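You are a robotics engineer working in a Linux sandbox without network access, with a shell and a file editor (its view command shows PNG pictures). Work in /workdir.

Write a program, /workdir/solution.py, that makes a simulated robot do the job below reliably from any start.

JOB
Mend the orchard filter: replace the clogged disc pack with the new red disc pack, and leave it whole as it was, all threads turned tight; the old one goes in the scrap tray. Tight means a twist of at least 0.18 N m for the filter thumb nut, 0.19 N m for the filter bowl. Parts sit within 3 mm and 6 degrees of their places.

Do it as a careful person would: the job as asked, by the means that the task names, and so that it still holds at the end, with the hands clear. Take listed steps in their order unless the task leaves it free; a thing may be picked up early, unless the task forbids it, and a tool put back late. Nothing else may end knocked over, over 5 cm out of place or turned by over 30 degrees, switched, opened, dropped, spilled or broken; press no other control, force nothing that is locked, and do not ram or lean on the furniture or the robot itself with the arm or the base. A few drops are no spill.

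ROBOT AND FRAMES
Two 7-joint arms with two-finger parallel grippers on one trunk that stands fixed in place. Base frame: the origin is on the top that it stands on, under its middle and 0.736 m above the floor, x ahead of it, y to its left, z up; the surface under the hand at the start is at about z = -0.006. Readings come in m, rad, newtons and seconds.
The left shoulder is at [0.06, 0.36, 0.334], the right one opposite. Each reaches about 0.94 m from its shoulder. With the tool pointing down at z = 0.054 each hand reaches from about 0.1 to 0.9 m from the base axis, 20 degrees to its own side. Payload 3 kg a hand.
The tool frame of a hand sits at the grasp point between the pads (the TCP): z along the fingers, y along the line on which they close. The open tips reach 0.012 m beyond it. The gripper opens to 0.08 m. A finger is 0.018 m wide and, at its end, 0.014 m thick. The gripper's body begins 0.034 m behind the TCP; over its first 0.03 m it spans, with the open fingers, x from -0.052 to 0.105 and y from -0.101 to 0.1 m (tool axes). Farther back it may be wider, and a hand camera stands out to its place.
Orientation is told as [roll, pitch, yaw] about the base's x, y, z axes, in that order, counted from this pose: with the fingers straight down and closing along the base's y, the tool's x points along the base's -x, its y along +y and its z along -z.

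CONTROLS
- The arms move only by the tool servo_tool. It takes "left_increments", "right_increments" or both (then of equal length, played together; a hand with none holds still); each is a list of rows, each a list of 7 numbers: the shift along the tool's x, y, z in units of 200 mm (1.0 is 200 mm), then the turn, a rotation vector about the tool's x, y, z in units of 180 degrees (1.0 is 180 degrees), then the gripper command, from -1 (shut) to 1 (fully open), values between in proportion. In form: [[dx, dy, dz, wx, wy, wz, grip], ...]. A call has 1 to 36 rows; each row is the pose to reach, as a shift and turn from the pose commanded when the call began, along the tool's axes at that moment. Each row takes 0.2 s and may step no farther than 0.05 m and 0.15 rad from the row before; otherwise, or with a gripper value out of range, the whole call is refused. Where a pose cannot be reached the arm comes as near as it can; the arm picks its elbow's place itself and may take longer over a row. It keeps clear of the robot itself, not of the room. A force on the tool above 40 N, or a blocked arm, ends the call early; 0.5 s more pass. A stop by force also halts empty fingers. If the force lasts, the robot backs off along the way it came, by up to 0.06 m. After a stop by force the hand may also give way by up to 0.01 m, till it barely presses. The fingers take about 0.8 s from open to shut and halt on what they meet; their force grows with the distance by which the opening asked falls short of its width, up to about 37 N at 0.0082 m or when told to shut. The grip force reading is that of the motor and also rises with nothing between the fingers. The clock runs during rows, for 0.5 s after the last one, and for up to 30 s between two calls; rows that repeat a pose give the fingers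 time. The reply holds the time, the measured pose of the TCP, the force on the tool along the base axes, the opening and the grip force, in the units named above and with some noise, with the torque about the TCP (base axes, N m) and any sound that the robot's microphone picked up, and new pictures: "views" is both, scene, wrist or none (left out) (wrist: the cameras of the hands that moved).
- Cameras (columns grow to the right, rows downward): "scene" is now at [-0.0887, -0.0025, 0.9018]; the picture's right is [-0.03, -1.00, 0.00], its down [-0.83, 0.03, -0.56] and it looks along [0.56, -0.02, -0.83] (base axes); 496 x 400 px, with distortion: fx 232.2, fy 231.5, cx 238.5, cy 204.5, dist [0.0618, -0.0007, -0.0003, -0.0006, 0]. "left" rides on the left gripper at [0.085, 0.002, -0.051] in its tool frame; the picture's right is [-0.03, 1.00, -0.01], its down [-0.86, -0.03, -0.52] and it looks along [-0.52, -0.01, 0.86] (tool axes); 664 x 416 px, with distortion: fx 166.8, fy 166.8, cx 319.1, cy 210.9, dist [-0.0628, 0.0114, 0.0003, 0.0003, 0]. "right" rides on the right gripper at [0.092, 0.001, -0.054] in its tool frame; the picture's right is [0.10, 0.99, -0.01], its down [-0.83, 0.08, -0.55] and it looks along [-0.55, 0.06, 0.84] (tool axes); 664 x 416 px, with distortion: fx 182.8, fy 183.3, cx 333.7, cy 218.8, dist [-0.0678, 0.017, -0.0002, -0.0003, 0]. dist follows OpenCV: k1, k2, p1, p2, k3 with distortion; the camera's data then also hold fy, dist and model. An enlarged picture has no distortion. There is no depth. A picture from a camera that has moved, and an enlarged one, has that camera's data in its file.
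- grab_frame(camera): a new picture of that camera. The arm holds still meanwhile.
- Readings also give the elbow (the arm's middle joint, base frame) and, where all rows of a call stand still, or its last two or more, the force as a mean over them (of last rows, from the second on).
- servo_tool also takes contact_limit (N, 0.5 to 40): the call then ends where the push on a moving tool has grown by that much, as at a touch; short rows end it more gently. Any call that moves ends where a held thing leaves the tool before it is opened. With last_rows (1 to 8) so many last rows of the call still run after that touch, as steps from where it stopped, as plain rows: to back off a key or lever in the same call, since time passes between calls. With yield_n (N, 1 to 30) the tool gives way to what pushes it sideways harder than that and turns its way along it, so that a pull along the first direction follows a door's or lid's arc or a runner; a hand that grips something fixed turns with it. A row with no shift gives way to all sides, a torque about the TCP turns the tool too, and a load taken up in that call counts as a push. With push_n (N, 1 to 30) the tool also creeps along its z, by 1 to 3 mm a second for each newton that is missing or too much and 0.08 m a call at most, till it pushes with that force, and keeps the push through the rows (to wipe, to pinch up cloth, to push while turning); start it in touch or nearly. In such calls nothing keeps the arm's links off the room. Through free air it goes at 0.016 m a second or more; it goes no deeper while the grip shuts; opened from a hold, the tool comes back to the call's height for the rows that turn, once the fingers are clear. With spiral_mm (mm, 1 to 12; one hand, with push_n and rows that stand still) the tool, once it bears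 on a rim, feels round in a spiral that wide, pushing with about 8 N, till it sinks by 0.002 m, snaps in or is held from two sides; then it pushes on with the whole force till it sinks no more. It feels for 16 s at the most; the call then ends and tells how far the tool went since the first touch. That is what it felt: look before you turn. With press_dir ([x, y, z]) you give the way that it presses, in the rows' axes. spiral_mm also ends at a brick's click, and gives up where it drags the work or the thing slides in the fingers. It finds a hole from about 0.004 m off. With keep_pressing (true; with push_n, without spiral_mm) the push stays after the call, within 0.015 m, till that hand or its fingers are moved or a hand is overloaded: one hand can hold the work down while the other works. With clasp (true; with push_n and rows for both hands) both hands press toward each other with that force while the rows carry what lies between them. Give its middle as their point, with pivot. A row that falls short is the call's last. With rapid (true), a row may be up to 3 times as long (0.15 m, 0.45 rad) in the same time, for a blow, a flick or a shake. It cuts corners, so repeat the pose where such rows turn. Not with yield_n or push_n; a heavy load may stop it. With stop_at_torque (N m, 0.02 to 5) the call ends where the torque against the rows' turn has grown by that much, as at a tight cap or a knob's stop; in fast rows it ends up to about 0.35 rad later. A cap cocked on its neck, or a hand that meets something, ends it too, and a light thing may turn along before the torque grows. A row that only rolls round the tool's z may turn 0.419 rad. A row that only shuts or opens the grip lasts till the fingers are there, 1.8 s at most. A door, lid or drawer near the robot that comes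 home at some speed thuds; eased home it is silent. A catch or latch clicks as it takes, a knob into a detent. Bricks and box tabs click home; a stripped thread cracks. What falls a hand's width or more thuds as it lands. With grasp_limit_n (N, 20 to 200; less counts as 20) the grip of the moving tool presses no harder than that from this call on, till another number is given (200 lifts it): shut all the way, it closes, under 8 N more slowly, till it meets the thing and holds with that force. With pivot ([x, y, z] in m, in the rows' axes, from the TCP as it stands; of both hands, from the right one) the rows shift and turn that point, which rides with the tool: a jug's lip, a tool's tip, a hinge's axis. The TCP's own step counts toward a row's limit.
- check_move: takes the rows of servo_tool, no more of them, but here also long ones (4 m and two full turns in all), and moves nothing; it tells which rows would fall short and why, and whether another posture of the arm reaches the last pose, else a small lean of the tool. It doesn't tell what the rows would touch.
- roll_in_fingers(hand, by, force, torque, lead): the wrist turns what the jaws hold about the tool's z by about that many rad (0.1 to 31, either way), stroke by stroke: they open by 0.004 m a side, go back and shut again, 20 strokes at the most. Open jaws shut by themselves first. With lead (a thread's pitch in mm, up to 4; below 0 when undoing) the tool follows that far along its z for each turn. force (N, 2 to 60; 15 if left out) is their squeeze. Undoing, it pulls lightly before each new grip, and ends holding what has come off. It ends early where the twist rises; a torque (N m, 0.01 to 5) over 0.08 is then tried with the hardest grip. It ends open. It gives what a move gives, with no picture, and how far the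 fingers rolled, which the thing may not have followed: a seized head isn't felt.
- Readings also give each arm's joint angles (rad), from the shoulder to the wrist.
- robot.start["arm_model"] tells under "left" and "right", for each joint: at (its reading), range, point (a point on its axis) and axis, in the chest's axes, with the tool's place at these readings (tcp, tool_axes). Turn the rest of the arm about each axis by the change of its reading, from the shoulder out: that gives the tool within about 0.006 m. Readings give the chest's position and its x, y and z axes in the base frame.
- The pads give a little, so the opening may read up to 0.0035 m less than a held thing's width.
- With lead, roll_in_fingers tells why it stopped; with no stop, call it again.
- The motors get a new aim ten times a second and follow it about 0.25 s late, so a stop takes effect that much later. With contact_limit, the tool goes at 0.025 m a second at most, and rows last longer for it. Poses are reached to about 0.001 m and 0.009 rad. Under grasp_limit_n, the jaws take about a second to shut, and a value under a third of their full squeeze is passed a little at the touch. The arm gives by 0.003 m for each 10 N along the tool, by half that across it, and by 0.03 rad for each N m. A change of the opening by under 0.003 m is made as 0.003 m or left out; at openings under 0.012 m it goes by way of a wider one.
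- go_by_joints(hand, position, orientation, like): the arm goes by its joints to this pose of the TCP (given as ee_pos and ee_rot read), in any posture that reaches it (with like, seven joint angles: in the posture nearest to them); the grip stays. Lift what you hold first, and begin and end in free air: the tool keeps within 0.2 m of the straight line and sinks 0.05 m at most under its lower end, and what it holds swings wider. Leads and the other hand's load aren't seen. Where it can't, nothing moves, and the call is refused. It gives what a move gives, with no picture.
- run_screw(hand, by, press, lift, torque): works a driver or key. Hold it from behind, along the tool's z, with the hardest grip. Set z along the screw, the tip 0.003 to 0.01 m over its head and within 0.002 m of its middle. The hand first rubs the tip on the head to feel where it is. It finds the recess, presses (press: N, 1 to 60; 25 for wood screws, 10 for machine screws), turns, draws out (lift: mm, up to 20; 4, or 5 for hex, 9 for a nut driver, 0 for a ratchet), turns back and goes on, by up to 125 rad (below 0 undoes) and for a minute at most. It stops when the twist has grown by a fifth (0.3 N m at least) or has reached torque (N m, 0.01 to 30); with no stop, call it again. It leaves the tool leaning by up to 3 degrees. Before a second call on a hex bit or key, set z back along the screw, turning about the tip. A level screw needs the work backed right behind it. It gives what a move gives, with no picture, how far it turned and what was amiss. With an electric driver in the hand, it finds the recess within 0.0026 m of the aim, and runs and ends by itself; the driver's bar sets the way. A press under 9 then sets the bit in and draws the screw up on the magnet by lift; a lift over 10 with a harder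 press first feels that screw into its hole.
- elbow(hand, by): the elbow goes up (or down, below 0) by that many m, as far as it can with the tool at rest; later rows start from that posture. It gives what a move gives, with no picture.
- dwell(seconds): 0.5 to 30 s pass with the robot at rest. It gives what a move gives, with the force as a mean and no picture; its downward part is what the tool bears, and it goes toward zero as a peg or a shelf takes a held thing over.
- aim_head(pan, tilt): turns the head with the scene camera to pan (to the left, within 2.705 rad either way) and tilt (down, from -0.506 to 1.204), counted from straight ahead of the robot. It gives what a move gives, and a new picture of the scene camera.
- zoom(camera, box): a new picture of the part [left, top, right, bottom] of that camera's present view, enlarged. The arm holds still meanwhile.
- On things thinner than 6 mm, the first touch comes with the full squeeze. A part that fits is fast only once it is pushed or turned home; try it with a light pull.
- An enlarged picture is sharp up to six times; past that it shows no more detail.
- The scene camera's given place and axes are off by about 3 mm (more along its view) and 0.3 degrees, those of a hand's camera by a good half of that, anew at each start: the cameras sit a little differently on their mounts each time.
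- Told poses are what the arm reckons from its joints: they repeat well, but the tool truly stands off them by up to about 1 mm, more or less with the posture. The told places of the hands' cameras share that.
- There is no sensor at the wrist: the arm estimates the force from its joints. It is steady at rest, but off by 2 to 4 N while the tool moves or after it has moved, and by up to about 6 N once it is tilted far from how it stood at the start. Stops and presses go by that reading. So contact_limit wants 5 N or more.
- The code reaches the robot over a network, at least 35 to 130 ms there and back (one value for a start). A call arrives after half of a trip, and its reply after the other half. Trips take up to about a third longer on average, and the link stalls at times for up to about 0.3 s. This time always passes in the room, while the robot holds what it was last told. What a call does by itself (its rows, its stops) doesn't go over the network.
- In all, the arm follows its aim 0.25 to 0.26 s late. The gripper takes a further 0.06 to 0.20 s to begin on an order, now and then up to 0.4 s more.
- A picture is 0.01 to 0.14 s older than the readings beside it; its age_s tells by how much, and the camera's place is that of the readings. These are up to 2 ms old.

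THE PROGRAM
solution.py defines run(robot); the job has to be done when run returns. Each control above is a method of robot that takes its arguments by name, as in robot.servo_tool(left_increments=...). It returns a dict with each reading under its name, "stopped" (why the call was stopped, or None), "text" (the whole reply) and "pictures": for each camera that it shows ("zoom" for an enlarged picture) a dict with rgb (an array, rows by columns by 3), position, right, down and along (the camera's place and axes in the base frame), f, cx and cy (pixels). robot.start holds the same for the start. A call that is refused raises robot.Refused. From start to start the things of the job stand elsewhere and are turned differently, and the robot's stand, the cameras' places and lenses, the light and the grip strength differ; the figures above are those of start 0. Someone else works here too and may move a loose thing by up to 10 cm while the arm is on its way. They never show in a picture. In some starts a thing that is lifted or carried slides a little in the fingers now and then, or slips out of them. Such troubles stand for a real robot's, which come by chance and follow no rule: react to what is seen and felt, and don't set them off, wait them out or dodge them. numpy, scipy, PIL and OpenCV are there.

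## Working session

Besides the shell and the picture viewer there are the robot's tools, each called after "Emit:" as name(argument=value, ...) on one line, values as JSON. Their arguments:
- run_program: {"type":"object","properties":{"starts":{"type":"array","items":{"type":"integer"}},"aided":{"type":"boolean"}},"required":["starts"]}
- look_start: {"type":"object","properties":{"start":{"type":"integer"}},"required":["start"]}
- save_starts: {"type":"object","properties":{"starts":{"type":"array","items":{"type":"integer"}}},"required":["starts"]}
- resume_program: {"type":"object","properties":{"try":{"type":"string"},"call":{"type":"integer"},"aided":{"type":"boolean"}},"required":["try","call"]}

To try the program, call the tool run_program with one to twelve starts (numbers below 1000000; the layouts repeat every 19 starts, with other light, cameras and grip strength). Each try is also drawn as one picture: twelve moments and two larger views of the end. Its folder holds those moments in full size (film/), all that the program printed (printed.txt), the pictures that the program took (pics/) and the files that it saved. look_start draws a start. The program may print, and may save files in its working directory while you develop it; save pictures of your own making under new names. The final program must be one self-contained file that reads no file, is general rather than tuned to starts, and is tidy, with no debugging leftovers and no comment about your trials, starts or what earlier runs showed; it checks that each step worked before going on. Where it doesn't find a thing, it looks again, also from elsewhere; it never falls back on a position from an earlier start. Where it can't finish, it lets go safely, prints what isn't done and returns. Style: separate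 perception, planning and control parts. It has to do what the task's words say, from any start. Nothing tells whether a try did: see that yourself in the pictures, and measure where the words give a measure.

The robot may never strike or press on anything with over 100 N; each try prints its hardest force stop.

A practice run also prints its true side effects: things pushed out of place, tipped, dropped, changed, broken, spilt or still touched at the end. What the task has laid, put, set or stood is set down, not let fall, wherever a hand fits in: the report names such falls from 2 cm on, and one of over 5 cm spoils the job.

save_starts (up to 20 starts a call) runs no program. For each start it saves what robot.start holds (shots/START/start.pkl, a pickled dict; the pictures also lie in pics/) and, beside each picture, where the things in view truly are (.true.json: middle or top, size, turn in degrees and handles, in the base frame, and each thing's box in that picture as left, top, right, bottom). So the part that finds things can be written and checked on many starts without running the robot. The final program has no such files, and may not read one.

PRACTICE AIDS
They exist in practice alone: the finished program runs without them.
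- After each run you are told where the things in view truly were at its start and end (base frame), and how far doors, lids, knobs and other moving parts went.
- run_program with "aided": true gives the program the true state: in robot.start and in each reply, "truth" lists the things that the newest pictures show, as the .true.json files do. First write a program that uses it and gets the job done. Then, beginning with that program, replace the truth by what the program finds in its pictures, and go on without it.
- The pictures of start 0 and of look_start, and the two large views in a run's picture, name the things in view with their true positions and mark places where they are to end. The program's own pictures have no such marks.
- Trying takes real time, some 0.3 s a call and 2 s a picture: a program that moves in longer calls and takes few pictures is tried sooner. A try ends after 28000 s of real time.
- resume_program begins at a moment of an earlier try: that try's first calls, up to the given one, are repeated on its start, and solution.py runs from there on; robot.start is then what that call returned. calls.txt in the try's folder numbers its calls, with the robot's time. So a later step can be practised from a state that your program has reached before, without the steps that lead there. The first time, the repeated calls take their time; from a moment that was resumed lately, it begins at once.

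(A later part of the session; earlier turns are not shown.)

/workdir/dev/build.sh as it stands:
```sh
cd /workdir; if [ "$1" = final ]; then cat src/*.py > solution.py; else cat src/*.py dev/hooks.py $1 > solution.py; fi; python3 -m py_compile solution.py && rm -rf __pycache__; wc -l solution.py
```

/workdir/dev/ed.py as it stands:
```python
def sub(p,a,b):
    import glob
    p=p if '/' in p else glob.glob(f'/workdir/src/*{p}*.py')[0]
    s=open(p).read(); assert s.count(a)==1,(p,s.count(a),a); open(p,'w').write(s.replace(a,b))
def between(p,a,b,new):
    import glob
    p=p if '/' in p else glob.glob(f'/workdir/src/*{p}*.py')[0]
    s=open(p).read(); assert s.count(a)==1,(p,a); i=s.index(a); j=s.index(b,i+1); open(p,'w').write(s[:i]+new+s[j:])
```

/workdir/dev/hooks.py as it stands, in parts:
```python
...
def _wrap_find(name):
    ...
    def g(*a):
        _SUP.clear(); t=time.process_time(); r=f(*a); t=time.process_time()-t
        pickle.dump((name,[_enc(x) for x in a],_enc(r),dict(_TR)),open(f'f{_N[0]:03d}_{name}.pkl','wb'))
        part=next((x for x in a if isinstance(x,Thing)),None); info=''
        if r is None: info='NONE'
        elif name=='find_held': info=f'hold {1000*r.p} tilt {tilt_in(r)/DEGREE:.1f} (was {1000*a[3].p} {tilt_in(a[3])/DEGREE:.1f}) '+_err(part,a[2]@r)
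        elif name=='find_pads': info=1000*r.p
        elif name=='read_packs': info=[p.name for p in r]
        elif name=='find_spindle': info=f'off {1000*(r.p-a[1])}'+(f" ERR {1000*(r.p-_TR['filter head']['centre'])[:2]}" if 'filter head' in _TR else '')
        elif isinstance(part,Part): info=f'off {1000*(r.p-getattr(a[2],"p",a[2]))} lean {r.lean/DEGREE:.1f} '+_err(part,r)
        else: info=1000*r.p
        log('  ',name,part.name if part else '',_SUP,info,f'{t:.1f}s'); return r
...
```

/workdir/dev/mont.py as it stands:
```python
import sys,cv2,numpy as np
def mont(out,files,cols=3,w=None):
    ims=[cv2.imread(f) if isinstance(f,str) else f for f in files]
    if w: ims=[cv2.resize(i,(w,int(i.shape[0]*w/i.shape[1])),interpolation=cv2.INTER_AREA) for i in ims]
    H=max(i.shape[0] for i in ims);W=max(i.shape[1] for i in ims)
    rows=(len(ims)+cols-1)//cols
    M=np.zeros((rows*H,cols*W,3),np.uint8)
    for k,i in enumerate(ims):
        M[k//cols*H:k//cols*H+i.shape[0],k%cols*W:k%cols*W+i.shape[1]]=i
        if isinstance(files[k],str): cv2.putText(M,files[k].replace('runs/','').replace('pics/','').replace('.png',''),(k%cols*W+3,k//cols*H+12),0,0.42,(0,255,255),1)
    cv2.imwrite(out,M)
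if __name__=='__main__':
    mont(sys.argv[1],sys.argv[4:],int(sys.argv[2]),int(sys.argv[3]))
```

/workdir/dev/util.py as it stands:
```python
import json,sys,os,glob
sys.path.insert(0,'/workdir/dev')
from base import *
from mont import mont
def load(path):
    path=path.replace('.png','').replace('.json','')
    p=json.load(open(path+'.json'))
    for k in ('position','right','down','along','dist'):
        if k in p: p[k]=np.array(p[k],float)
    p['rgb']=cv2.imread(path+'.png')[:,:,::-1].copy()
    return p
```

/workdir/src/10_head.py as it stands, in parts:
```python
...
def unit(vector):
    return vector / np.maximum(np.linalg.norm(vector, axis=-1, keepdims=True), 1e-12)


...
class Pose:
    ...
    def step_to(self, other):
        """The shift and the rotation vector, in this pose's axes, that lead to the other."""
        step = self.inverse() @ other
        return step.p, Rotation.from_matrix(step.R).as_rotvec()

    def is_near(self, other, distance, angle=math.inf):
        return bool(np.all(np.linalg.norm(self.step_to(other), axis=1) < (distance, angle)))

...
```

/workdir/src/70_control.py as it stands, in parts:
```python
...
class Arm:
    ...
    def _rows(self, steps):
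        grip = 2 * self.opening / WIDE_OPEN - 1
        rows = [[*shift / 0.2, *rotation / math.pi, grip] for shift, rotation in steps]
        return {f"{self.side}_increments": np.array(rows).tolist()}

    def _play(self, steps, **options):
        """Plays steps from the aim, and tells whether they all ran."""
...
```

```bash
cd /workdir && cat src/70_control.py
```

```text
# ==================================================================================================
# Control
# ==================================================================================================

TOUCH = 6           # N, at which a careful move ends
HOVER = 0.05
ATTEMPTS = 6
ASIDE = tool_pose([0.40, -0.60, 0.42], 0, 0)
IDLE = tool_pose([-0.04, 0.85, 0.45], 100 * DEGREE, 0)


class Trouble(Exception):
    """A step has not worked out."""


class NoRoom(Trouble):
    """The arm can take none of the poses that would serve."""


class Arm:
    """Moves one arm and keeps its latest readings."""

    def __init__(self, robot, side):
        self.robot, self.side = robot, side
        self.reply = robot.start
        self.aim = self.pose        # the pose last commanded
        self.opening = WIDE_OPEN    # the opening last commanded

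    def reading(self, name):
        return self.reply[f"{self.side}_{name}"]

    @property
    def pose(self):
        turned = Rotation.from_euler("xyz", self.reading("ee_rot")).as_matrix()
        return Pose(self.reading("ee_pos"), turned @ FINGERS_DOWN)

    @property
    def wrist(self):
        return self.reading("joint angles")[6]

    def _rows(self, steps):
        grip = 2 * self.opening / WIDE_OPEN - 1
        rows = [[*shift / 0.2, *rotation / math.pi, grip] for shift, rotation in steps]
        return {f"{self.side}_increments": np.array(rows).tolist()}

    def _play(self, steps, **options):
        """Plays steps from the aim, and tells whether they all ran."""
        self.reply = self.robot.servo_tool(**self._rows(steps), **options)
        stopped = self.reply["stopped"] or ""
        shift, rotation = steps[-1]
        self.aim = self.aim @ Pose(shift, turn(rotation))
        if not stopped and self.aim.is_near(self.pose, 0.008, 0.04):
            return True
        self.aim = self.aim.at_height(self.pose.p[2]) if "row's line" in stopped else self.pose
        if "left the tool" in stopped:
            raise Trouble("a part slipped out of the fingers")
        return False

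    def follow(self, path, **options):
        """Moves through the poses, and tells whether it got to the end."""
        return all(self._play([self.aim.step_to(tool) for tool in path[k:k + 22]], **options)
                   for k in range(0, len(path), 22))

    def can_follow(self, path):
        stride = math.ceil(len(path) / 36)
        rows = self._rows(self.aim.step_to(tool) for tool in path[::-stride][::-1])
        return f"{self.side} hand would fall short" not in self.robot.check_move(**rows)

    def travel(self, path):
        if not self.follow(path):
            raise Trouble("the arm was held up")

    def move(self, tool, step=0.02):
        self.travel(glide(self.aim, tool, step))

    def rise(self, height):
        self.move(self.aim.shifted(height * UP))

    def feel_to(self, z, limit=TOUCH):
        """Moves straight up or down to that height, and tells whether a touch ended it sooner."""
        goal = self.aim.at_height(z)
        near = goal.shifted(np.clip(self.aim.p[2] - z, 0, 0.01) * UP)
        path = glide(self.aim, near, 0.005) + glide(near, goal, 0.002)
        return not self.follow(path, contact_limit=limit)

    def wiggle_down(self):
        """Feels round for a hole while pressing down, and presses into it."""
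        self._play([(0 * UP, 0 * UP)] * 2, push_n=2 * TOUCH, spiral_mm=3, press_dir=(-UP @ self.aim.R).tolist())
        self.aim = self.pose

    def centre(self, place, point=(0, 0, 0)):
        """Works off the arm's slack until a point in the tool's frame is right over the place."""
        for gain in (1.0, 0.6, 0.5, 0.5):
            error = (place - self.pose @ point) * LEVEL
            if np.linalg.norm(error) < 0.00035:
                break
            self.move(self.aim.shifted(gain * error))

    def keep_elbow_up(self):
        if abs(self.reading("joint angles")[2]) > 0.7:
            self.reply = self.robot.elbow(hand=self.side, by=0.1)
            self.aim = self.pose

    def roll(self, angle, pitch=0.0, **options):
        """Turns about the tool's z, following a thread, and tells whether it got to the end."""
        angles = np.linspace(0, angle, math.ceil(abs(angle) / 0.4 + 0.01) + 1)[1:]
        return self._play([(a * pitch / (2 * math.pi) * UP, a * UP) for a in angles], **options)

    def mean_twist(self, angle):
        """Turns in small steps and gives the mean of the torque readings, since each one is rough."""
        twists = []
        for _ in range(10):
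            self.roll(angle / 10)
            twists.append(self.reading("torque")[2])
        return np.mean(twists)

    def open_to(self, opening):
        self.opening = opening
        self.rest()

    def rest(self):
        self._play([(0 * UP, 0 * UP)])

    def holds(self, part):
        return self.opening == 0 and abs(self.reading("grip_width") - part.width + 0.001) < 0.004


class Eyes:
    """Takes enlarged pictures and makes up for the cameras' being off their told places."""

    def __init__(self, robot, arm):
        self.robot, self.arm = robot, arm
        self.scene_camera = Camera(robot.start["pictures"]["scene"])
        self.hand_camera = Camera(robot.start["pictures"][arm.side])
        self.hand_camera.pose = arm.pose.inverse() @ self.hand_camera.pose
        self.mount = self.hand_camera.pose      # where the hand camera truly sits on the tool
        self.scene_error = np.zeros(3)

    def from_head(self, points):
        reply = self.robot.zoom(camera="scene", box=self.scene_camera.box_round(points))
        picture = Picture(reply["pictures"]["zoom"])
        picture.pose = picture.pose.shifted(-self.scene_error)
        return picture

    def from_hand(self, points):
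        self.arm.rest()
        box = self.hand_camera.box_round(self.arm.pose.inverse() @ points)
        picture = Picture(self.robot.zoom(camera=self.arm.side, box=box)["pictures"]["zoom"])
        picture.pose = self.arm.pose @ self.mount
        return picture

    def calibrate(self):
        """Finds out where the hand camera sits by a look at the open fingers."""
        picture = self.from_hand(self.arm.pose @ block(rectangle(0.02, 0.115), -0.01, 0.012))
        pads = find_pads(picture, self.arm.pose)
        if pads is not None:
            self.mount = pads.inverse() @ self.mount
        return pads is not None
```

```bash
cd /workdir && cat src/80_job.py
```

```text
class Job:
    """The steps of the repair. Each checks its outcome and raises Trouble where that is wrong."""

    def __init__(self, robot):
        self.robot = robot
        self.arm, self.idle_arm = Arm(robot, "right"), Arm(robot, "left")
        self.eyes = Eyes(robot, self.arm)
        self.bench = Bench()
        self.overview = None    # the latest from the head
        self.load = None        # the part in the fingers
        self.hold = None        # its pose in the tool's frame

    def steps(self):
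        """The whole job, as a series of what is to be done and the call that does it."""
        yield "find the filter and the tray", self.get_ready
        taken_off = []
        while (part := self.bench.stack[-1]) is not CLOGGED:
            yield f"take the {part.name} off", partial(self.remove, part)
            taken_off.append(part)
        yield "put the clogged pack in the tray", self.discard
        for part in (RED, *reversed(taken_off)):
            yield f"fit the {part.name}", partial(self.install, part)

    def persist(self, step):
        """Does the step, trying anew after a trouble."""
        for left in reversed(range(ATTEMPTS)):
            try:
                return step()
            except (Trouble, self.robot.Refused) as trouble:
                self.recover()
                if not left:
                    raise
                print(f"Trying again, since {trouble}.")

    def recover(self):
        """Notes where a part was lost, and frees the fingers unless they carry one."""
        if self.load and not self.arm.holds(self.load):
            self.bench.places[self.load] = Pose(self.arm.pose.p).at_height(self.bench.table)
            self.load = None
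        if not self.load:
            self.let_go()

    # ---- getting about ----

    def burden(self):
        """Points over the fingers and what they hold, in the tool's frame."""
        if self.load:
            return np.vstack([fingers(self.load.width), corners_of(self.load, self.hold)])
        return fingers(self.arm.opening)

    def approach(self, tools, lift=0.0, ahead=0.0):
        """Goes so far over and ahead of the first of the tool poses that is in reach, and returns that."""
        self.arm.keep_elbow_up()
        for tool in itertools.islice(distinct(tools), 40):
            over = tool.shifted(lift * UP)
            end = over.shifted(ahead * heading(yaw_of(tool)))
            for path in self.bench.routes(self.arm.aim, end, self.burden(), keep_low=bool(self.load)):
                if self.arm.can_follow(path + glide(over, tool)):
                    self.arm.travel(path)
                    return tool
        raise NoRoom("the arm has no room to get there")

    def grasp(self, part, pose, tool):
        """Comes down on the part from over it and shuts the fingers."""
        self.arm.move(tool.at_height(self.arm.aim.p[2]))
        if self.arm.feel_to(tool.p[2], 1.5 * TOUCH) and self.arm.pose.p[2] > tool.p[2] + 0.002:
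            raise Trouble(f"something is in the way of the fingers at the {part.name}")
        self.arm.centre(tool.p)
        self.hold = self.arm.pose.inverse() @ pose
        self.shut_on(part)

    def shut_on(self, part):
        self.arm.open_to(0)
        if not self.arm.holds(part):
            raise Trouble(f"the fingers missed the {part.name}")

    def let_go(self):
        """Opens the fingers and lifts them clear."""
        if self.arm.opening == 0:
            self.arm.open_to(min(WIDE_OPEN, self.arm.reading("grip_width") + PLAY))
        self.load = None
        self.arm.rise(HOVER)

    # ---- looking ----

    def look_from_head(self):
        self.approach([ASIDE])
        return Overview(self.eyes.from_head(TABLE_AREA), self.bench.table)

    def look_from_above(self, place):
        self.approach(self.bench.views(place, 0.26, self.burden()))
        return Overview(self.eyes.from_hand(place + polygon(0.17, 8)), self.bench.table)

    def overviews(self, place):
        """Looks for something from over the place, then from the head, then from all round."""
        yield self.look_from_above(place)
        yield self.look_from_head()
        for spot in sorted(LOOKOUTS, key=lambda spot: apart(spot, place)):
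            yield self.look_from_above(spot)

    def survey(self):
        """Notes where the filter, the tray and everything that could be in the way stands."""
        self.overview = self.look_from_head()
        places = self.bench.places
        for thing in (HEAD, BOARD, TRAY):
            pose = self.overview.find_flat(thing)
            for spot in [] if thing is BOARD else LOOKOUTS:
                pose = pose or self.look_from_above(spot).find_flat(thing)
            if pose is None and thing is not BOARD:
                raise Trouble(f"the {thing.name} is not to be seen")
            if pose and (thing not in places or apart(pose.p, places[thing].p) > 0.008):
                places[thing] = pose
            if thing in places:
                self.overview.explain(thing, places[thing])
        self.note_clutter()

    def note_clutter(self):
        for thing, pose in self.bench.everything().items():
            self.overview.explain(thing, pose)
        self.bench.clutter, self.bench.on_table = self.overview.clutter(), self.overview.on_table

    def look_at(self, part, pose, reach):
        """A picture from the hand of the part, were it within reach of that pose."""
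        return self.eyes.from_hand(around(corners_of(part, pose)[:, None], reach))

    def see_seated(self, part, reach=0.009):
        """Goes over the part's seat and returns the part's pose there, or None."""
        self.arm.open_to(part.width + PLAY)
        seat = self.bench.seat(part)
        self.approach(self.bench.grips(part, seat, self.bench.tilt_for(part)), self.bench.lift_for(part))
        guess = seat.p + part.thread / 2 * UP
        return find_upright(self.eyes.from_hand(around(guess, 0.024 + reach)), part, guess, reach)

    def see_filter(self):
        """Checks from beside it that the filter stands where it is thought to."""
        head = self.bench.places[HEAD]
        picture = self.eyes.from_hand(around(head.p + SPINDLE_TIP * UP, 0.03))
        if self.bench.stack:
            top = self.bench.stack[-1]
            pose = find_upright(picture, top, self.bench.seat(top).p, 0.009)
        else:
            pose = find_spindle(picture, head)
        if pose is None:
            self.survey()
            raise Trouble("the filter is not where it stood")
        if apart(pose.p, head.p) > 0.0025:
            self.bench.shift_filter((pose.p - head.p) * LEVEL)

    def see_load(self):
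        """Measures how the part sits in the fingers."""
        picture = self.look_at(self.load, self.arm.pose @ self.hold, 0.012)
        hold = find_held(picture, self.load, self.arm.pose, self.hold)
        if hold is None or not self.arm.holds(self.load):
            raise Trouble(f"the {self.load.name} does not sit well in the fingers")
        self.hold = hold

    def see_loose(self, part):
        """The pose of a loose part under the hand, or None if it is no longer there."""
        last = self.bench.places[part]
        return find_loose(self.look_at(part, last, 0.012), part, last.p)

    def guesses(self, part):
        """Places to look for a loose part: where it was last, then wherever its colour shows."""
        last = self.bench.places.get(part)
        if last:
            yield last.p
            del self.bench.places[part]
        for overview in self.overviews((last or self.bench.places[HEAD]).p):
            yield from overview.spots_like(part)

    def locate(self, part):
        """The pose of a loose part."""
        for guess in self.guesses(part):
            with suppress(NoRoom):
                self.approach(self.bench.views(guess, 0.1, self.burden()))
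                pose = find_loose(self.look_at(part, Pose(guess), 0.03), part, guess)
                if pose:
                    self.bench.places[part] = pose
                    self.note_clutter()
                    return pose
        raise Trouble(f"the {part.name} is not to be found")

    def fell_on_spindle(self, part):
        """Tells whether a part that was lost over the filter is on it, and notes that."""
        last = self.bench.places.get(part)
        if last and apart(last.p, self.bench.places[HEAD].p) < 0.04 and self.see_seated(part):
            del self.bench.places[part]
            self.bench.stack.append(part)
        return part in self.bench.stack

    # ---- the steps ----

    def get_ready(self):
        """Parks the idle arm, surveys the table and trues both cameras up."""
        self.idle_arm.rest()
        self.idle_arm.travel(sweep(self.idle_arm.aim, IDLE))
        self.arm.open_to(WIDE_OPEN)
        self.bench = Bench()
        self.survey()
        for spot in LOOKOUTS:
            self.approach(self.bench.views(spot, 0.26, self.burden()))
            if self.eyes.calibrate():
                break
        bowl = self.see_seated(BOWL, reach=0.024)
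        if bowl is None:
            raise Trouble("the bowl is not to be seen on the filter")
        error = self.bench.seat(BOWL).p - bowl.p
        self.eyes.scene_error += error * LEVEL
        self.bench.places = {HEAD: self.bench.places[HEAD].shifted(-error)}
        self.survey()
        for spot in self.overview.spots_like(RED)[:1]:
            self.bench.places[RED] = Pose(spot)
            self.note_clutter()

    def remove(self, part):
        self.take(part)
        self.park(part)

    def discard(self):
        self.take(CLOGGED)
        self.see_load()
        way_out = self.arm.aim
        try:
            tool = self.approach(self.bench.scrappings(CLOGGED, self.hold), HOVER)
        except NoRoom:
            self.park(CLOGGED)
            raise
        self.set_down(CLOGGED, tool)
        pose = self.see_loose(CLOGGED)
        self.approach([way_out])
        self.survey()
        if pose is None or not self.bench.in_tray(pose):
            raise Trouble("the clogged pack does not lie in the tray")

    def install(self, part):
        if not self.fell_on_spindle(part):
            self.fetch(part)
            self.put_on(part)
        if part.pitch:
            self.screw_on(part)
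        pose = self.see_fitted(part)
        if not pose.is_near(self.bench.seat(part), 0.0025):
            self.take_off(part)
            raise Trouble(f"the {part.name} was not down on its seat")

    # ---- handling the parts ----

    def see_fitted(self, part):
        """The pose of a part that has been put on; it counts as lost if it is not there."""
        pose = self.see_seated(part)
        if pose is None:
            self.survey()
            self.bench.places[self.bench.stack.pop()] = self.bench.places[HEAD]
            raise Trouble(f"the {part.name} is not to be seen on the filter")
        return pose

    def take(self, part):
        if self.fell_on_spindle(part):
            self.take_off(part)
        elif self.load is not part:
            self.pick_up(part)

    def fetch(self, part):
        """Gets hold of a loose part in the way that its seat calls for."""
        tilt = self.bench.tilt_for(part)
        for _ in range(3):
            if self.load is not part:
                self.pick_up(part, tilt)
            if abs(tilt_in(self.hold) - tilt) < 8 * DEGREE:
                return
            self.park(part)
        raise Trouble(f"the hand gets no good hold of the {part.name}")

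    def grasp_seated(self, part, pose):
        if part.pitch or apart(pose.p, self.bench.places[HEAD].p) > 0.003:
            self.bench.shift_filter((pose.p - self.bench.places[HEAD].p) * LEVEL)
        self.grasp(part, pose, Pose(pose @ (part.grip * UP), self.arm.aim.R))

    def take_off(self, part):
        """Takes the topmost part off the filter and lifts it clear of the spindle."""
        pose = self.see_seated(part)
        if pose is None:
            self.survey()
            raise Trouble(f"the {part.name} is not to be seen on the filter")
        if part is COLLAR and CLOGGED in self.bench.stack:
            self.bench.shift_filter((pose.p - self.bench.seat(part).p) * UP)
            packs = around(self.bench.seat(self.bench.stack[1]).p, 0.05)
            self.bench.stack[:3] = read_packs(self.eyes.from_hand(packs), self.bench.places[HEAD])
        hover = self.arm.aim.p[2]
        self.grasp_seated(part, pose)
        if part.pitch:
            self.unscrew(part)
        self.load = self.bench.stack.pop()
        if self.arm.feel_to(hover, 2 * TOUCH):
            self.bench.stack.append(part)
            self.load = None
            raise Trouble(f"the {part.name} did not come up freely")

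    def pick_up(self, part, tilt=0.0):
        """Picks a loose part up; with that tilt if there is room, or else as it can be had."""
        self.arm.open_to(part.width + PLAY)
        pose = self.locate(part)
        tool = self.approach([tool for choice in (tilt, *OTHER_TILTS)
                              for tool in self.bench.grips(part, pose, choice)], HOVER)
        seen = self.see_loose(part)
        if seen is None:
            raise Trouble(f"the {part.name} is not where it was")
        self.bench.places[part] = seen
        self.grasp(part, seen, tool.shifted(seen.p - pose.p))
        self.load = part
        del self.bench.places[part]
        self.arm.rise(HOVER)
        self.see_load()

    def set_down(self, part, tool):
        """Lowers the part from over that tool pose until it stands, and lets go of it."""
        if not self.arm.feel_to(tool.p[2] - 0.008) or self.arm.pose.p[2] > tool.p[2] + 0.01:
            self.arm.rise(HOVER)
            self.survey()
            raise Trouble(f"the {part.name} found no footing")
        self.bench.places[part] = self.arm.pose @ self.hold
        self.let_go()

    def park(self, part):
        self.see_load()
        self.set_down(part, self.approach(self.bench.parkings(part, self.hold), 0.04))

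    def put_on(self, part):
        """Threads the held part onto the spindle, down to its seat or into the start of its thread."""
        self.approach(self.bench.fittings(part, self.hold), self.bench.lift_for(part) + 0.01, ahead=0.06)
        self.see_filter()
        foot = self.bench.seat(part).p - part.foot * UP
        over_tip = (SPINDLE_TIP + 0.008 - self.bench.seat_height(part)) * UP
        tool = setting(part, self.hold, yaw_of(self.arm.aim), tilt_in(self.hold)).shifted(foot)
        self.arm.move(tool.at_height(self.arm.aim.p[2]))
        self.see_load()
        tool = setting(part, self.hold, yaw_of(self.arm.aim), tilt_in(self.hold)).shifted(foot)
        self.arm.move(tool.shifted(over_tip), 0.008)
        self.arm.centre(foot, self.hold @ (-part.foot * UP))
        depth = tool.p[2] + part.thread
        self.arm.feel_to(depth - 0.005)
        if self.arm.pose.p[2] > depth + 0.0015:
            self.arm.wiggle_down()
        if self.arm.pose.p[2] > depth + 0.0025:
            raise Trouble(f"the {part.name} caught on its way down")
        if part.pitch:
            self.arm.travel(helix(self.arm.aim, self.arm.aim @ self.hold.p, FIRST_TURN, part.pitch))
            if self.follows_pull():
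                raise Trouble(f"the {part.name} has not taken its thread")
        self.bench.stack.append(part)
        self.let_go()

    # ---- the threads ----

    def regrip(self, part, wrist):
        """Lets go, turns the wrist to that angle and grips anew."""
        self.arm.open_to(part.width + 0.01)
        self.arm.roll(wrist - self.arm.wrist)
        self.shut_on(part)

    def follows_pull(self):
        """Tells whether what is in the fingers comes up under a light pull."""
        before = self.arm.aim
        if not self.arm.feel_to(before.p[2] + 0.007):
            return True
        self.arm.move(before)
        return False

    def unscrew(self, part):
        """Turns the part back, stroke by stroke, until it follows a light pull."""
        seated = self.bench.seat(part).p[2] + part.grip
        while self.arm.aim.p[2] < seated + 2 * part.thread:
            if not self.arm.roll(WRIST_RANGE[0] - self.arm.wrist, part.pitch):
                raise Trouble(f"the {part.name} does not turn")
            if self.arm.aim.p[2] > seated + 0.5 * part.thread and self.follows_pull():
                return
            self.regrip(part, WRIST_RANGE[1])
        raise Trouble(f"the {part.name} does not come off")

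    def screw_on(self, part):
        """Turns the part on, stroke by stroke, until it is tight."""
        self.grasp_seated(part, self.see_fitted(part))
        seated = self.bench.seat(part).p[2] + part.grip
        for _ in range(round(2.5 * part.thread / part.pitch)):
            pitch = part.pitch if self.arm.aim.p[2] > seated - 0.001 else 0.0
            free = self.arm.roll(WRIST_RANGE[1] - self.arm.wrist, pitch, stop_at_torque=0.25)
            if (not free or not pitch) and self.arm.aim.p[2] < seated + 0.003 and self.tighten(part):
                return self.let_go()
            self.regrip(part, WRIST_RANGE[0])
        raise Trouble(f"the {part.name} does not get tight")

    def tighten(self, part):
        """Turns on slowly, and tells whether that took on average the twist that is asked for."""
        self.arm.open_to(part.width + 0.01)
        self.arm.roll(WRIST_RANGE[0] + 1 - self.arm.wrist)
        unloaded = self.arm.mean_twist(1.0)
        self.shut_on(part)
        return self.arm.mean_twist(1.0) - unloaded >= part.twist

    def finish(self):
        """Puts down whatever is in the fingers and takes the hand away."""
        if self.load:
            self.park(self.load)
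        self.approach([ASIDE])


def run(robot):
    job = Job(robot)
    for what, step in job.steps():
        try:
            job.persist(step)
        except (Trouble, robot.Refused) as trouble:
            print(f"The filter is not mended: could not {what}, since {trouble}.")
            break
    else:
        print("The filter is mended, and the clogged pack is in the tray.")
    try:
        job.persist(job.finish)
    except (Trouble, robot.Refused) as trouble:
        print(f"The hand is not clear, since {trouble}.")
```

```bash
cd /workdir && sed -i "s/info=f'off {1000\*(r.p-a\[1\])}'/info=f'off {1000*(r.p-a[1].p)}'/" dev/hooks.py && grep -n "find_spindle" dev/hooks.py && head -60 runs/023_start12/dev.log | cut -c1-250; cat dev/lib.py
```

```text
53:        elif name=='find_spindle': info=f'off {1000*(r.p-a[1].p)}'+(f" ERR {1000*(r.p-_TR['filter head']['centre'])[:2]}" if 'filter head' in _TR else '')
[0 0] get_ready
[4 12] survey
[6 16]    at [ 400. -600.  420.] yaw 0 tilt 0 gaps  q [-0.1 -0.5 -0.4  2.3 -0.2  1.3 -0.4]
[9 22]    at [ 550. -250.  260.] yaw 90 tilt 30 gaps [74. 74. 50. 15.] q [ 0.3  0.1  0.   2.2 -0.5  1.2 -0.9]
[11 23]    find_pads  [0.99] [ 1.3  1.6 -0.8] 0.1s
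[14 29]    at [327. -61. 192.] yaw 195 tilt 0 gaps [76. 68. 68. 15.] q [ 0.9 -0.4 -0.1  2.6 -0.   1.  -2.5]
[16 30]    find_upright bowl [0.93] off [ 0.7  4.  -4.3] lean 0.0 ERR [-0.4 -0.3 -0.3] lean 0.0/0 0.1s
[16 30] survey
[17 30]    check:  row 29, 30, 31, 32, 33 (row 29: joint 2, 7 at its end (1 is at the shoulder); short by 0.008 m and 2.286 rad; another pos
[18 30]    check:  row 27, 28, 29, 30, 31, 32, 33 (row 27: joint 2, 7 at its end (1 is at the shoulder); short by 0.009 m and 2.391 rad; ano
[18 30] TROUBLE the arm has no room to get there
[19 31] get_ready
[23 43] survey
[24 43]    check:  row 28, 29, 30, 31, 32 (row 28: joint 2, 7 at its end (1 is at the shoulder); short by 0.008 m and 2.286 rad; another pos
[25 43]    check:  row 27, 28, 29, 30, 31, 32 (row 27: joint 2, 7 at its end (1 is at the shoulder); short by 0.009 m and 2.356 rad; another
[25 43] TROUBLE the arm has no room to get there
[26 44] get_ready
[30 55] survey
[31 55]    check:  row 27, 28, 29, 30, 31 (row 27: joint 2, 7 at its end (1 is at the shoulder); short by 0.008 m and 2.286 rad; another pos
[32 55]    check:  row 27, 28, 29, 30, 31 (row 27: joint 2, 7 at its end (1 is at the shoulder); short by 0.009 m and 2.304 rad; another pos
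[32 55] TROUBLE the arm has no room to get there
[33 57] get_ready
[37 68] survey
[38 68]    check:  row 27, 28, 29, 30, 31 (row 27: joint 2, 7 at its end (1 is at the shoulder); short by 0.009 m and 2.234 rad; another pos
[39 68]    check:  row 28, 29, 30, 31, 32 (row 28: joint 2, 7 at its end (1 is at the shoulder); short by 0.008 m and 2.286 rad; another pos
[39 68] TROUBLE the arm has no room to get there
[40 70] get_ready
[44 80] survey
[45 80]    check:  row 27, 28, 29, 30, 31, 32, 33 (row 27: joint 2, 7 at its end (1 is at the shoulder); short by 0.008 m and 2.112 rad; ano
[46 80]    check:  row 29, 30, 31, 32, 33 (row 29: joint 2, 7 at its end (1 is at the shoulder); short by 0.008 m and 2.286 rad; another pos
[46 80] TROUBLE the arm has no room to get there
[47 82] get_ready
[51 93] survey
[52 93]    check:  row 27, 28, 29, 30, 31, 32, 33, 34 (row 27: joint 2, 6, 7 at its end (1 is at the shoulder); short by 0.007 m and 1.745 r
[53 93]    check:  row 30, 31, 32, 33, 34 (row 30: joint 2, 7 at its end (1 is at the shoulder); short by 0.008 m and 2.286 rad; another pos
[53 93] TROUBLE the arm has no room to get there
[54 94] finish
[55 94]    check:  row 27, 28, 29, 30, 31, 32, 33, 34, 35 (row 27: joint 6, 7 at its end (1 is at the shoulder); short by 0.007 m and 1.868 
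[56 94]    check:  row 31, 32, 33, 34, 35 (row 31: joint 2, 7 at its end (1 is at the shoulder); short by 0.008 m and 2.286 rad; another pos
[56 94] TROUBLE the arm has no room to get there
[57 96] finish
[58 96]    check:  row 27, 28, 29, 30, 31, 32, 33, 34, 35, 36 (row 27: joint 6, 7 at its end (1 is at the shoulder); short by 0.006 m and 2.
[59 96]    check:  row 32, 33, 34, 35, 36 (row 32: joint 2, 7 at its end (1 is at the shoulder); short by 0.008 m and 2.286 rad; another pos
[59 96] TROUBLE the arm has no room to get there
[60 98] finish
[61 98]    check:  row 14, 15, 16, 17, 18, 19 (row 14: joint 7 at its end (1 is at the shoulder); short by 0.015 m and 2.304 rad; another po
[62 98]    check:  row 17, 18, 19 (row 17: joint 2, 7 at its end (1 is at the shoulder); short by 0.017 m and 2.269 rad; another posture of 
[62 98] TROUBLE the arm has no room to get there
[63 99] finish
[64 99]    check:  row 14, 15, 16, 17, 18, 19, 20 (row 14: joint 7 at its end (1 is at the shoulder); short by 0.017 m and 2.618 rad; anothe
[65 99]    check:  row 18, 19, 20 (row 18: joint 2, 7 at its end (1 is at the shoulder); short by 0.017 m and 2.269 rad; another posture of 
[65 99] TROUBLE the arm has no room to get there
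[66 100]     servo_tool right hand out of reach, approached as far as the arm can: row 2 (row 2: the arm is stretched; short by 0.016 m and 0.0 rad) z 775.2 F [-1.   1.6  0.1] Tz 0.14 w 0.08
import glob,pickle,json,sys,time
for _f in sorted(glob.glob('/workdir/src/*.py')): exec(compile(open(_f).read(),_f,'exec'))
sys.path.insert(0,'/workdir/dev')
from mont import mont
from util import load, truth
np.set_printoptions(precision=4,suppress=True,linewidth=200)
def tool_of(r): return Pose(r['right_ee_pos'],Rotation.from_euler('xyz',r['right_ee_rot']).as_matrix()@FINGERS_DOWN)
def draw(pic,shape,pose,im=None,col=(0,0,255),txt=None):
    if im is None: im=np.ascontiguousarray(pic.rgb[:,:,::-1].astype(np.uint8))
    for u,v in pic.project(pic.outline(shape,pose)[0]): cv2.circle(im,(int(u*16),int(v*16)),20,col,-1,cv2.LINE_AA,4)
    if txt: cv2.putText(im,txt,(5,25),0,0.8,(0,0,255),2)
    return im
S7=[1,2,3,4,6,8,9,12,15,16]
def log7(s): return pickle.load(open(f'/workdir/runs/007_start{s}/log.pkl','rb'))
def log13(s): return pickle.load(open(f'/workdir/runs/0{13 if s<10 else 14}_start{s}/log.pkl','rb'))
_THINGS={t.name:t for t in list(globals().values()) if isinstance(t,Thing)}
def dec(x):
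    k,v=x
    return Picture(v) if k=='pic' else _THINGS[v] if k=='thing' else Pose(*v) if k=='pose' else [dec(y) for y in v] if k=='list' else v
def case(f):
    n,a,r,t=pickle.load(open(f,'rb')); return n,[dec(x) for x in a],dec(r),t
def show_case(f):
    n,a,r,t=case(f); pic=a[0]; im=np.ascontiguousarray(pic.rgb[:,:,::-1].astype(np.uint8))
    if isinstance(r,Pose) and isinstance(a[1],Thing): draw(pic,a[1].shape,a[2]@r if n=='find_held' else r,im)
    cv2.putText(im,f.replace('runs/',''),(5,20),0,0.6,(0,0,255),2); return im
def bench_of(f):
    d=pickle.load(open(f,'rb')); b=Bench(); b.places={_THINGS[k]:Pose(*v) for k,v in d['places'].items()}; b.stack=[_THINGS[k] for k in d['stack']]
    b.clutter=d['clutter'].astype(float); b.on_table=d['on_table']
    return b,_THINGS.get(d['load']),d['hold'] and Pose(*d['hold']),Pose(*d['aim']),d
```

```bash
cd /workdir && ls runs/023_start12 runs/023_start12/film runs/023_start12/pics; cat runs/023_start12/printed.txt
```

```text
runs/023_start12:
b018.pkl
b025.pkl
b032.pkl
b039.pkl
b046.pkl
b053.pkl
b056.pkl
b059.pkl
b062.pkl
b065.pkl
calls.txt
dev.log
f007_overview.pkl
f011_find_pads.pkl
f016_find_upright.pkl
film
film.png
pics
printed.txt
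solution.py

runs/023_start12/film:
00_0s.png
01_11s.png
02_17s.png
03_29s.png
04_37s.png
05_50s.png
06_55s.png
07_68s.png
08_75s.png
09_88s.png
10_93s.png
11_100s.png

runs/023_start12/pics:
000_left.json
000_left.png
000_right.json
000_right.png
000_scene.json
000_scene.png
009_zoom.json
009_zoom.png
015_zoom.json
015_zoom.png
021_zoom.json
021_zoom.png
Trying again, since the arm has no room to get there.
Trying again, since the arm has no room to get there.
Trying again, since the arm has no room to get there.
Trying again, since the arm has no room to get there.
Trying again, since the arm has no room to get there.
The filter is not mended: could not find the filter and the tray, since the arm has no room to get there.
Trying again, since the arm has no room to get there.
Trying again, since the arm has no room to get there.
Trying again, since the arm has no room to get there.
The hand is not clear, since the arm was held up.
```

```bash
cd /workdir && cat > /tmp/e.py <<'EOF'
exec(open('/workdir/dev/ed.py').read())
sub('head','''    def is_near(self''','''    def steps_along(self, path):
        """The steps to each pose of a path, with turns that count on past half a circle."""
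        steps = []
        for shift, rotation in map(self.step_to, path):
            if steps and np.linalg.norm(rotation - steps[-1][1]) > math.pi:
                rotation -= 2 * math.pi * unit(rotation)
            steps.append((shift, rotation))
        return steps

    def is_near(self''')
sub('control','''        return all(self._play([self.aim.step_to(tool) for tool in path[k:k + 22]], **options)
''','''        return all(self._play(self.aim.steps_along(path[k:k + 22]), **options)
''')
sub('control','''self._rows(self.aim.step_to(tool) for tool in path[::-stride][::-1])''','''self._rows(self.aim.steps_along(path[::-stride][::-1]))''')
EOF
python3 /tmp/e.py; sh dev/build.sh; grep -c "check:" runs/023_start*/dev.log; grep -h "check:" runs/023_start{4,11,16}/dev.log | cut -c1-160 | head -40
```

```text
1511 solution.py
runs/023_start10/dev.log:6
runs/023_start11/dev.log:10
runs/023_start12/dev.log:20
runs/023_start13/dev.log:0
runs/023_start14/dev.log:6
runs/023_start16/dev.log:8
runs/023_start4/dev.log:34
runs/023_start5/dev.log:0
runs/023_start6/dev.log:0
runs/023_start7/dev.log:0
runs/023_start8/dev.log:2
runs/023_start9/dev.log:2
[59 104]    check:  row 16, 17, 18, 19, 20 (row 16: joint 7 at its end (1 is at the shoulder); short by 0.012 m and 2.583 rad; another postur
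[60 104]    check:  row 16, 17, 18, 19, 20 (row 16: joint 7 at its end (1 is at the shoulder); short by 0.012 m and 2.583 rad; another postur
[61 104]    check:  row 29, 30, 31, 32, 33, 34 (row 29: joint 7 at its end (1 is at the shoulder); short by 0.007 m and 2.827 rad; another po
[62 104]    check:  row 29, 30, 31, 32, 33, 34 (row 29: joint 7 at its end (1 is at the shoulder); short by 0.007 m and 2.827 rad; another po
[122 204]    check:  row 27, 28, 29, 30, 31 (row 27: joint 7 at its end (1 is at the shoulder); short by 0.004 m and 1.745 rad; another postur
[123 204]    check:  row 28, 29, 30, 31, 32 (row 28: joint 7 at its end (1 is at the shoulder); short by 0.009 m and 1.798 rad; another postur
[124 204]    check:  row 27, 28, 29, 30, 31, 32, 33, 34, 35 (row 27: joint 2, 7 at its end (1 is at the shoulder); short by 0.0 m and 1.763 ra
[125 204]    check:  row 27, 28, 29, 30, 31, 32, 33, 34, 35 (row 27: joint 2, 7 at its end (1 is at the shoulder); short by 0.0 m and 1.763 ra
[126 204]    check:  row 27, 28, 29, 30, 31 (row 27: joint 7 at its end (1 is at the shoulder); short by 0.004 m and 1.763 rad; another postur
[127 204]    check:  row 28, 29, 30, 31, 32 (row 28: joint 7 at its end (1 is at the shoulder); short by 0.009 m and 1.815 rad; another postur
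[128 204]    check:  row 27, 28, 29, 30, 31, 32, 33, 34, 35 (row 27: joint 7 at its end (1 is at the shoulder); short by 0.002 m and 1.745 rad
[129 204]    check:  row 27, 28, 29, 30, 31, 32, 33, 34, 35 (row 27: joint 7 at its end (1 is at the shoulder); short by 0.002 m and 1.745 rad
[130 204]    check:  row 27, 28, 29, 30, 31, 32, 33, 34, 35 (row 27: joint 7 at its end (1 is at the shoulder); short by 0.004 m and 1.78 rad;
[131 204]    check:  row 27, 28, 29, 30, 31, 32, 33, 34, 35 (row 27: joint 7 at its end (1 is at the shoulder); short by 0.004 m and 1.78 rad;
[132 204]    check:  row 27, 28, 29, 30, 31, 32, 33, 34, 35 (row 27: joint 7 at its end (1 is at the shoulder); short by 0.003 m and 1.798 rad
[133 204]    check:  row 27, 28, 29, 30, 31, 32, 33, 34, 35 (row 27: joint 7 at its end (1 is at the shoulder); short by 0.003 m and 1.798 rad
[134 204]    check:  row 28, 29, 30, 31 (row 28: joint 7 at its end (1 is at the shoulder); short by 0.011 m and 1.885 rad; another posture of
[135 204]    check:  row 28, 29, 30, 31 (row 28: joint 7 at its end (1 is at the shoulder); short by 0.011 m and 1.885 rad; another posture of
[136 204]    check:  row 27, 28, 29, 30, 31, 32 (row 27: joint 7 at its end (1 is at the shoulder); short by 0.002 m and 1.693 rad; another po
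[137 204]    check:  row 28, 29, 30, 31, 32 (row 28: joint 7 at its end (1 is at the shoulder); short by 0.008 m and 1.763 rad; another postur
[138 204]    check:  row 27, 28, 29, 30, 31 (row 27: joint 7 at its end (1 is at the shoulder); short by 0.002 m and 1.815 rad; another postur
[139 204]    check:  row 28, 29, 30, 31 (row 28: joint 7 at its end (1 is at the shoulder); short by 0.012 m and 1.798 rad; another posture of
[140 204]    check:  row 27, 28, 29, 30, 31, 32, 33, 34, 35 (row 27: joint 2, 7 at its end (1 is at the shoulder); short by 0.001 m and 1.815 
[141 204]    check:  row 27, 28, 29, 30, 31, 32, 33, 34, 35 (row 27: joint 2, 7 at its end (1 is at the shoulder); short by 0.001 m and 1.815 
[142 204]    check:  row 27, 28, 29, 30, 31, 32, 33, 34, 35 (row 27: joint 2, 7 at its end (1 is at the shoulder); short by 0.004 m and 1.71 r
[143 204]    check:  row 27, 28, 29, 30, 31, 32, 33, 34, 35 (row 27: joint 2, 7 at its end (1 is at the shoulder); short by 0.004 m and 1.71 r
[144 204]    check:  row 27, 28, 29, 30, 31, 32, 33, 34, 35 (row 27: joint 7 at its end (1 is at the shoulder); short by 0.004 m and 1.728 rad
[145 204]    check:  row 27, 28, 29, 30, 31, 32, 33, 34, 35 (row 27: joint 7 at its end (1 is at the shoulder); short by 0.004 m and 1.728 rad
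[146 204]    check:  row 27, 28, 29, 30, 31, 32, 33, 34, 35 (row 27: joint 7 at its end (1 is at the shoulder); short by 0.012 m and 1.815 rad
[147 204]    check:  row 27, 28, 29, 30, 31, 32, 33, 34, 35 (row 27: joint 7 at its end (1 is at the shoulder); short by 0.012 m and 1.815 rad
[148 204]    check:  row 27, 28, 29, 30, 31, 32, 33, 34, 35 (row 27: joint 7 at its end (1 is at the shoulder); short by 0.002 m and 1.833 rad
[149 204]    check:  row 27, 28, 29, 30, 31, 32, 33, 34, 35 (row 27: joint 7 at its end (1 is at the shoulder); short by 0.002 m and 1.833 rad
[150 204]    check:  row 27, 28, 29, 30, 31, 32, 33, 34, 35 (row 27: joint 7 at its end (1 is at the shoulder); short by 0.012 m and 1.972 rad
[151 204]    check:  row 27, 28, 29, 30, 31, 32, 33, 34, 35 (row 27: joint 7 at its end (1 is at the shoulder); short by 0.012 m and 1.972 rad
[55 96]    check:  row 15, 16, 17, 18, 19, 20 (row 15: joint 7 at its end (1 is at the shoulder); short by 0.013 m and 2.67 rad; another pos
[56 96]    check:  row 15, 16, 17, 18, 19, 20 (row 15: joint 7 at its end (1 is at the shoulder); short by 0.013 m and 2.67 rad; another pos
[57 96]    check:  row 29, 30, 31, 32, 33, 34, 35, 36 (row 29: joint 7 at its end (1 is at the shoulder); short by 0.008 m and 2.915 rad; an
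[58 96]    check:  row 29, 30, 31, 32, 33, 34, 35, 36 (row 29: joint 7 at its end (1 is at the shoulder); short by 0.008 m and 2.915 rad; an
[244 388]    check:  row 28, 29, 30, 31, 32, 33, 34, 35, 36 (row 28: joint 5, 6 at its end (1 is at the shoulder); short by 0.003 m and 0.925 
[245 388]    check:  row 28, 29, 30, 31, 32, 33, 34, 35, 36 (row 28: joint 5, 6 at its end (1 is at the shoulder); short by 0.003 m and 0.925 
```

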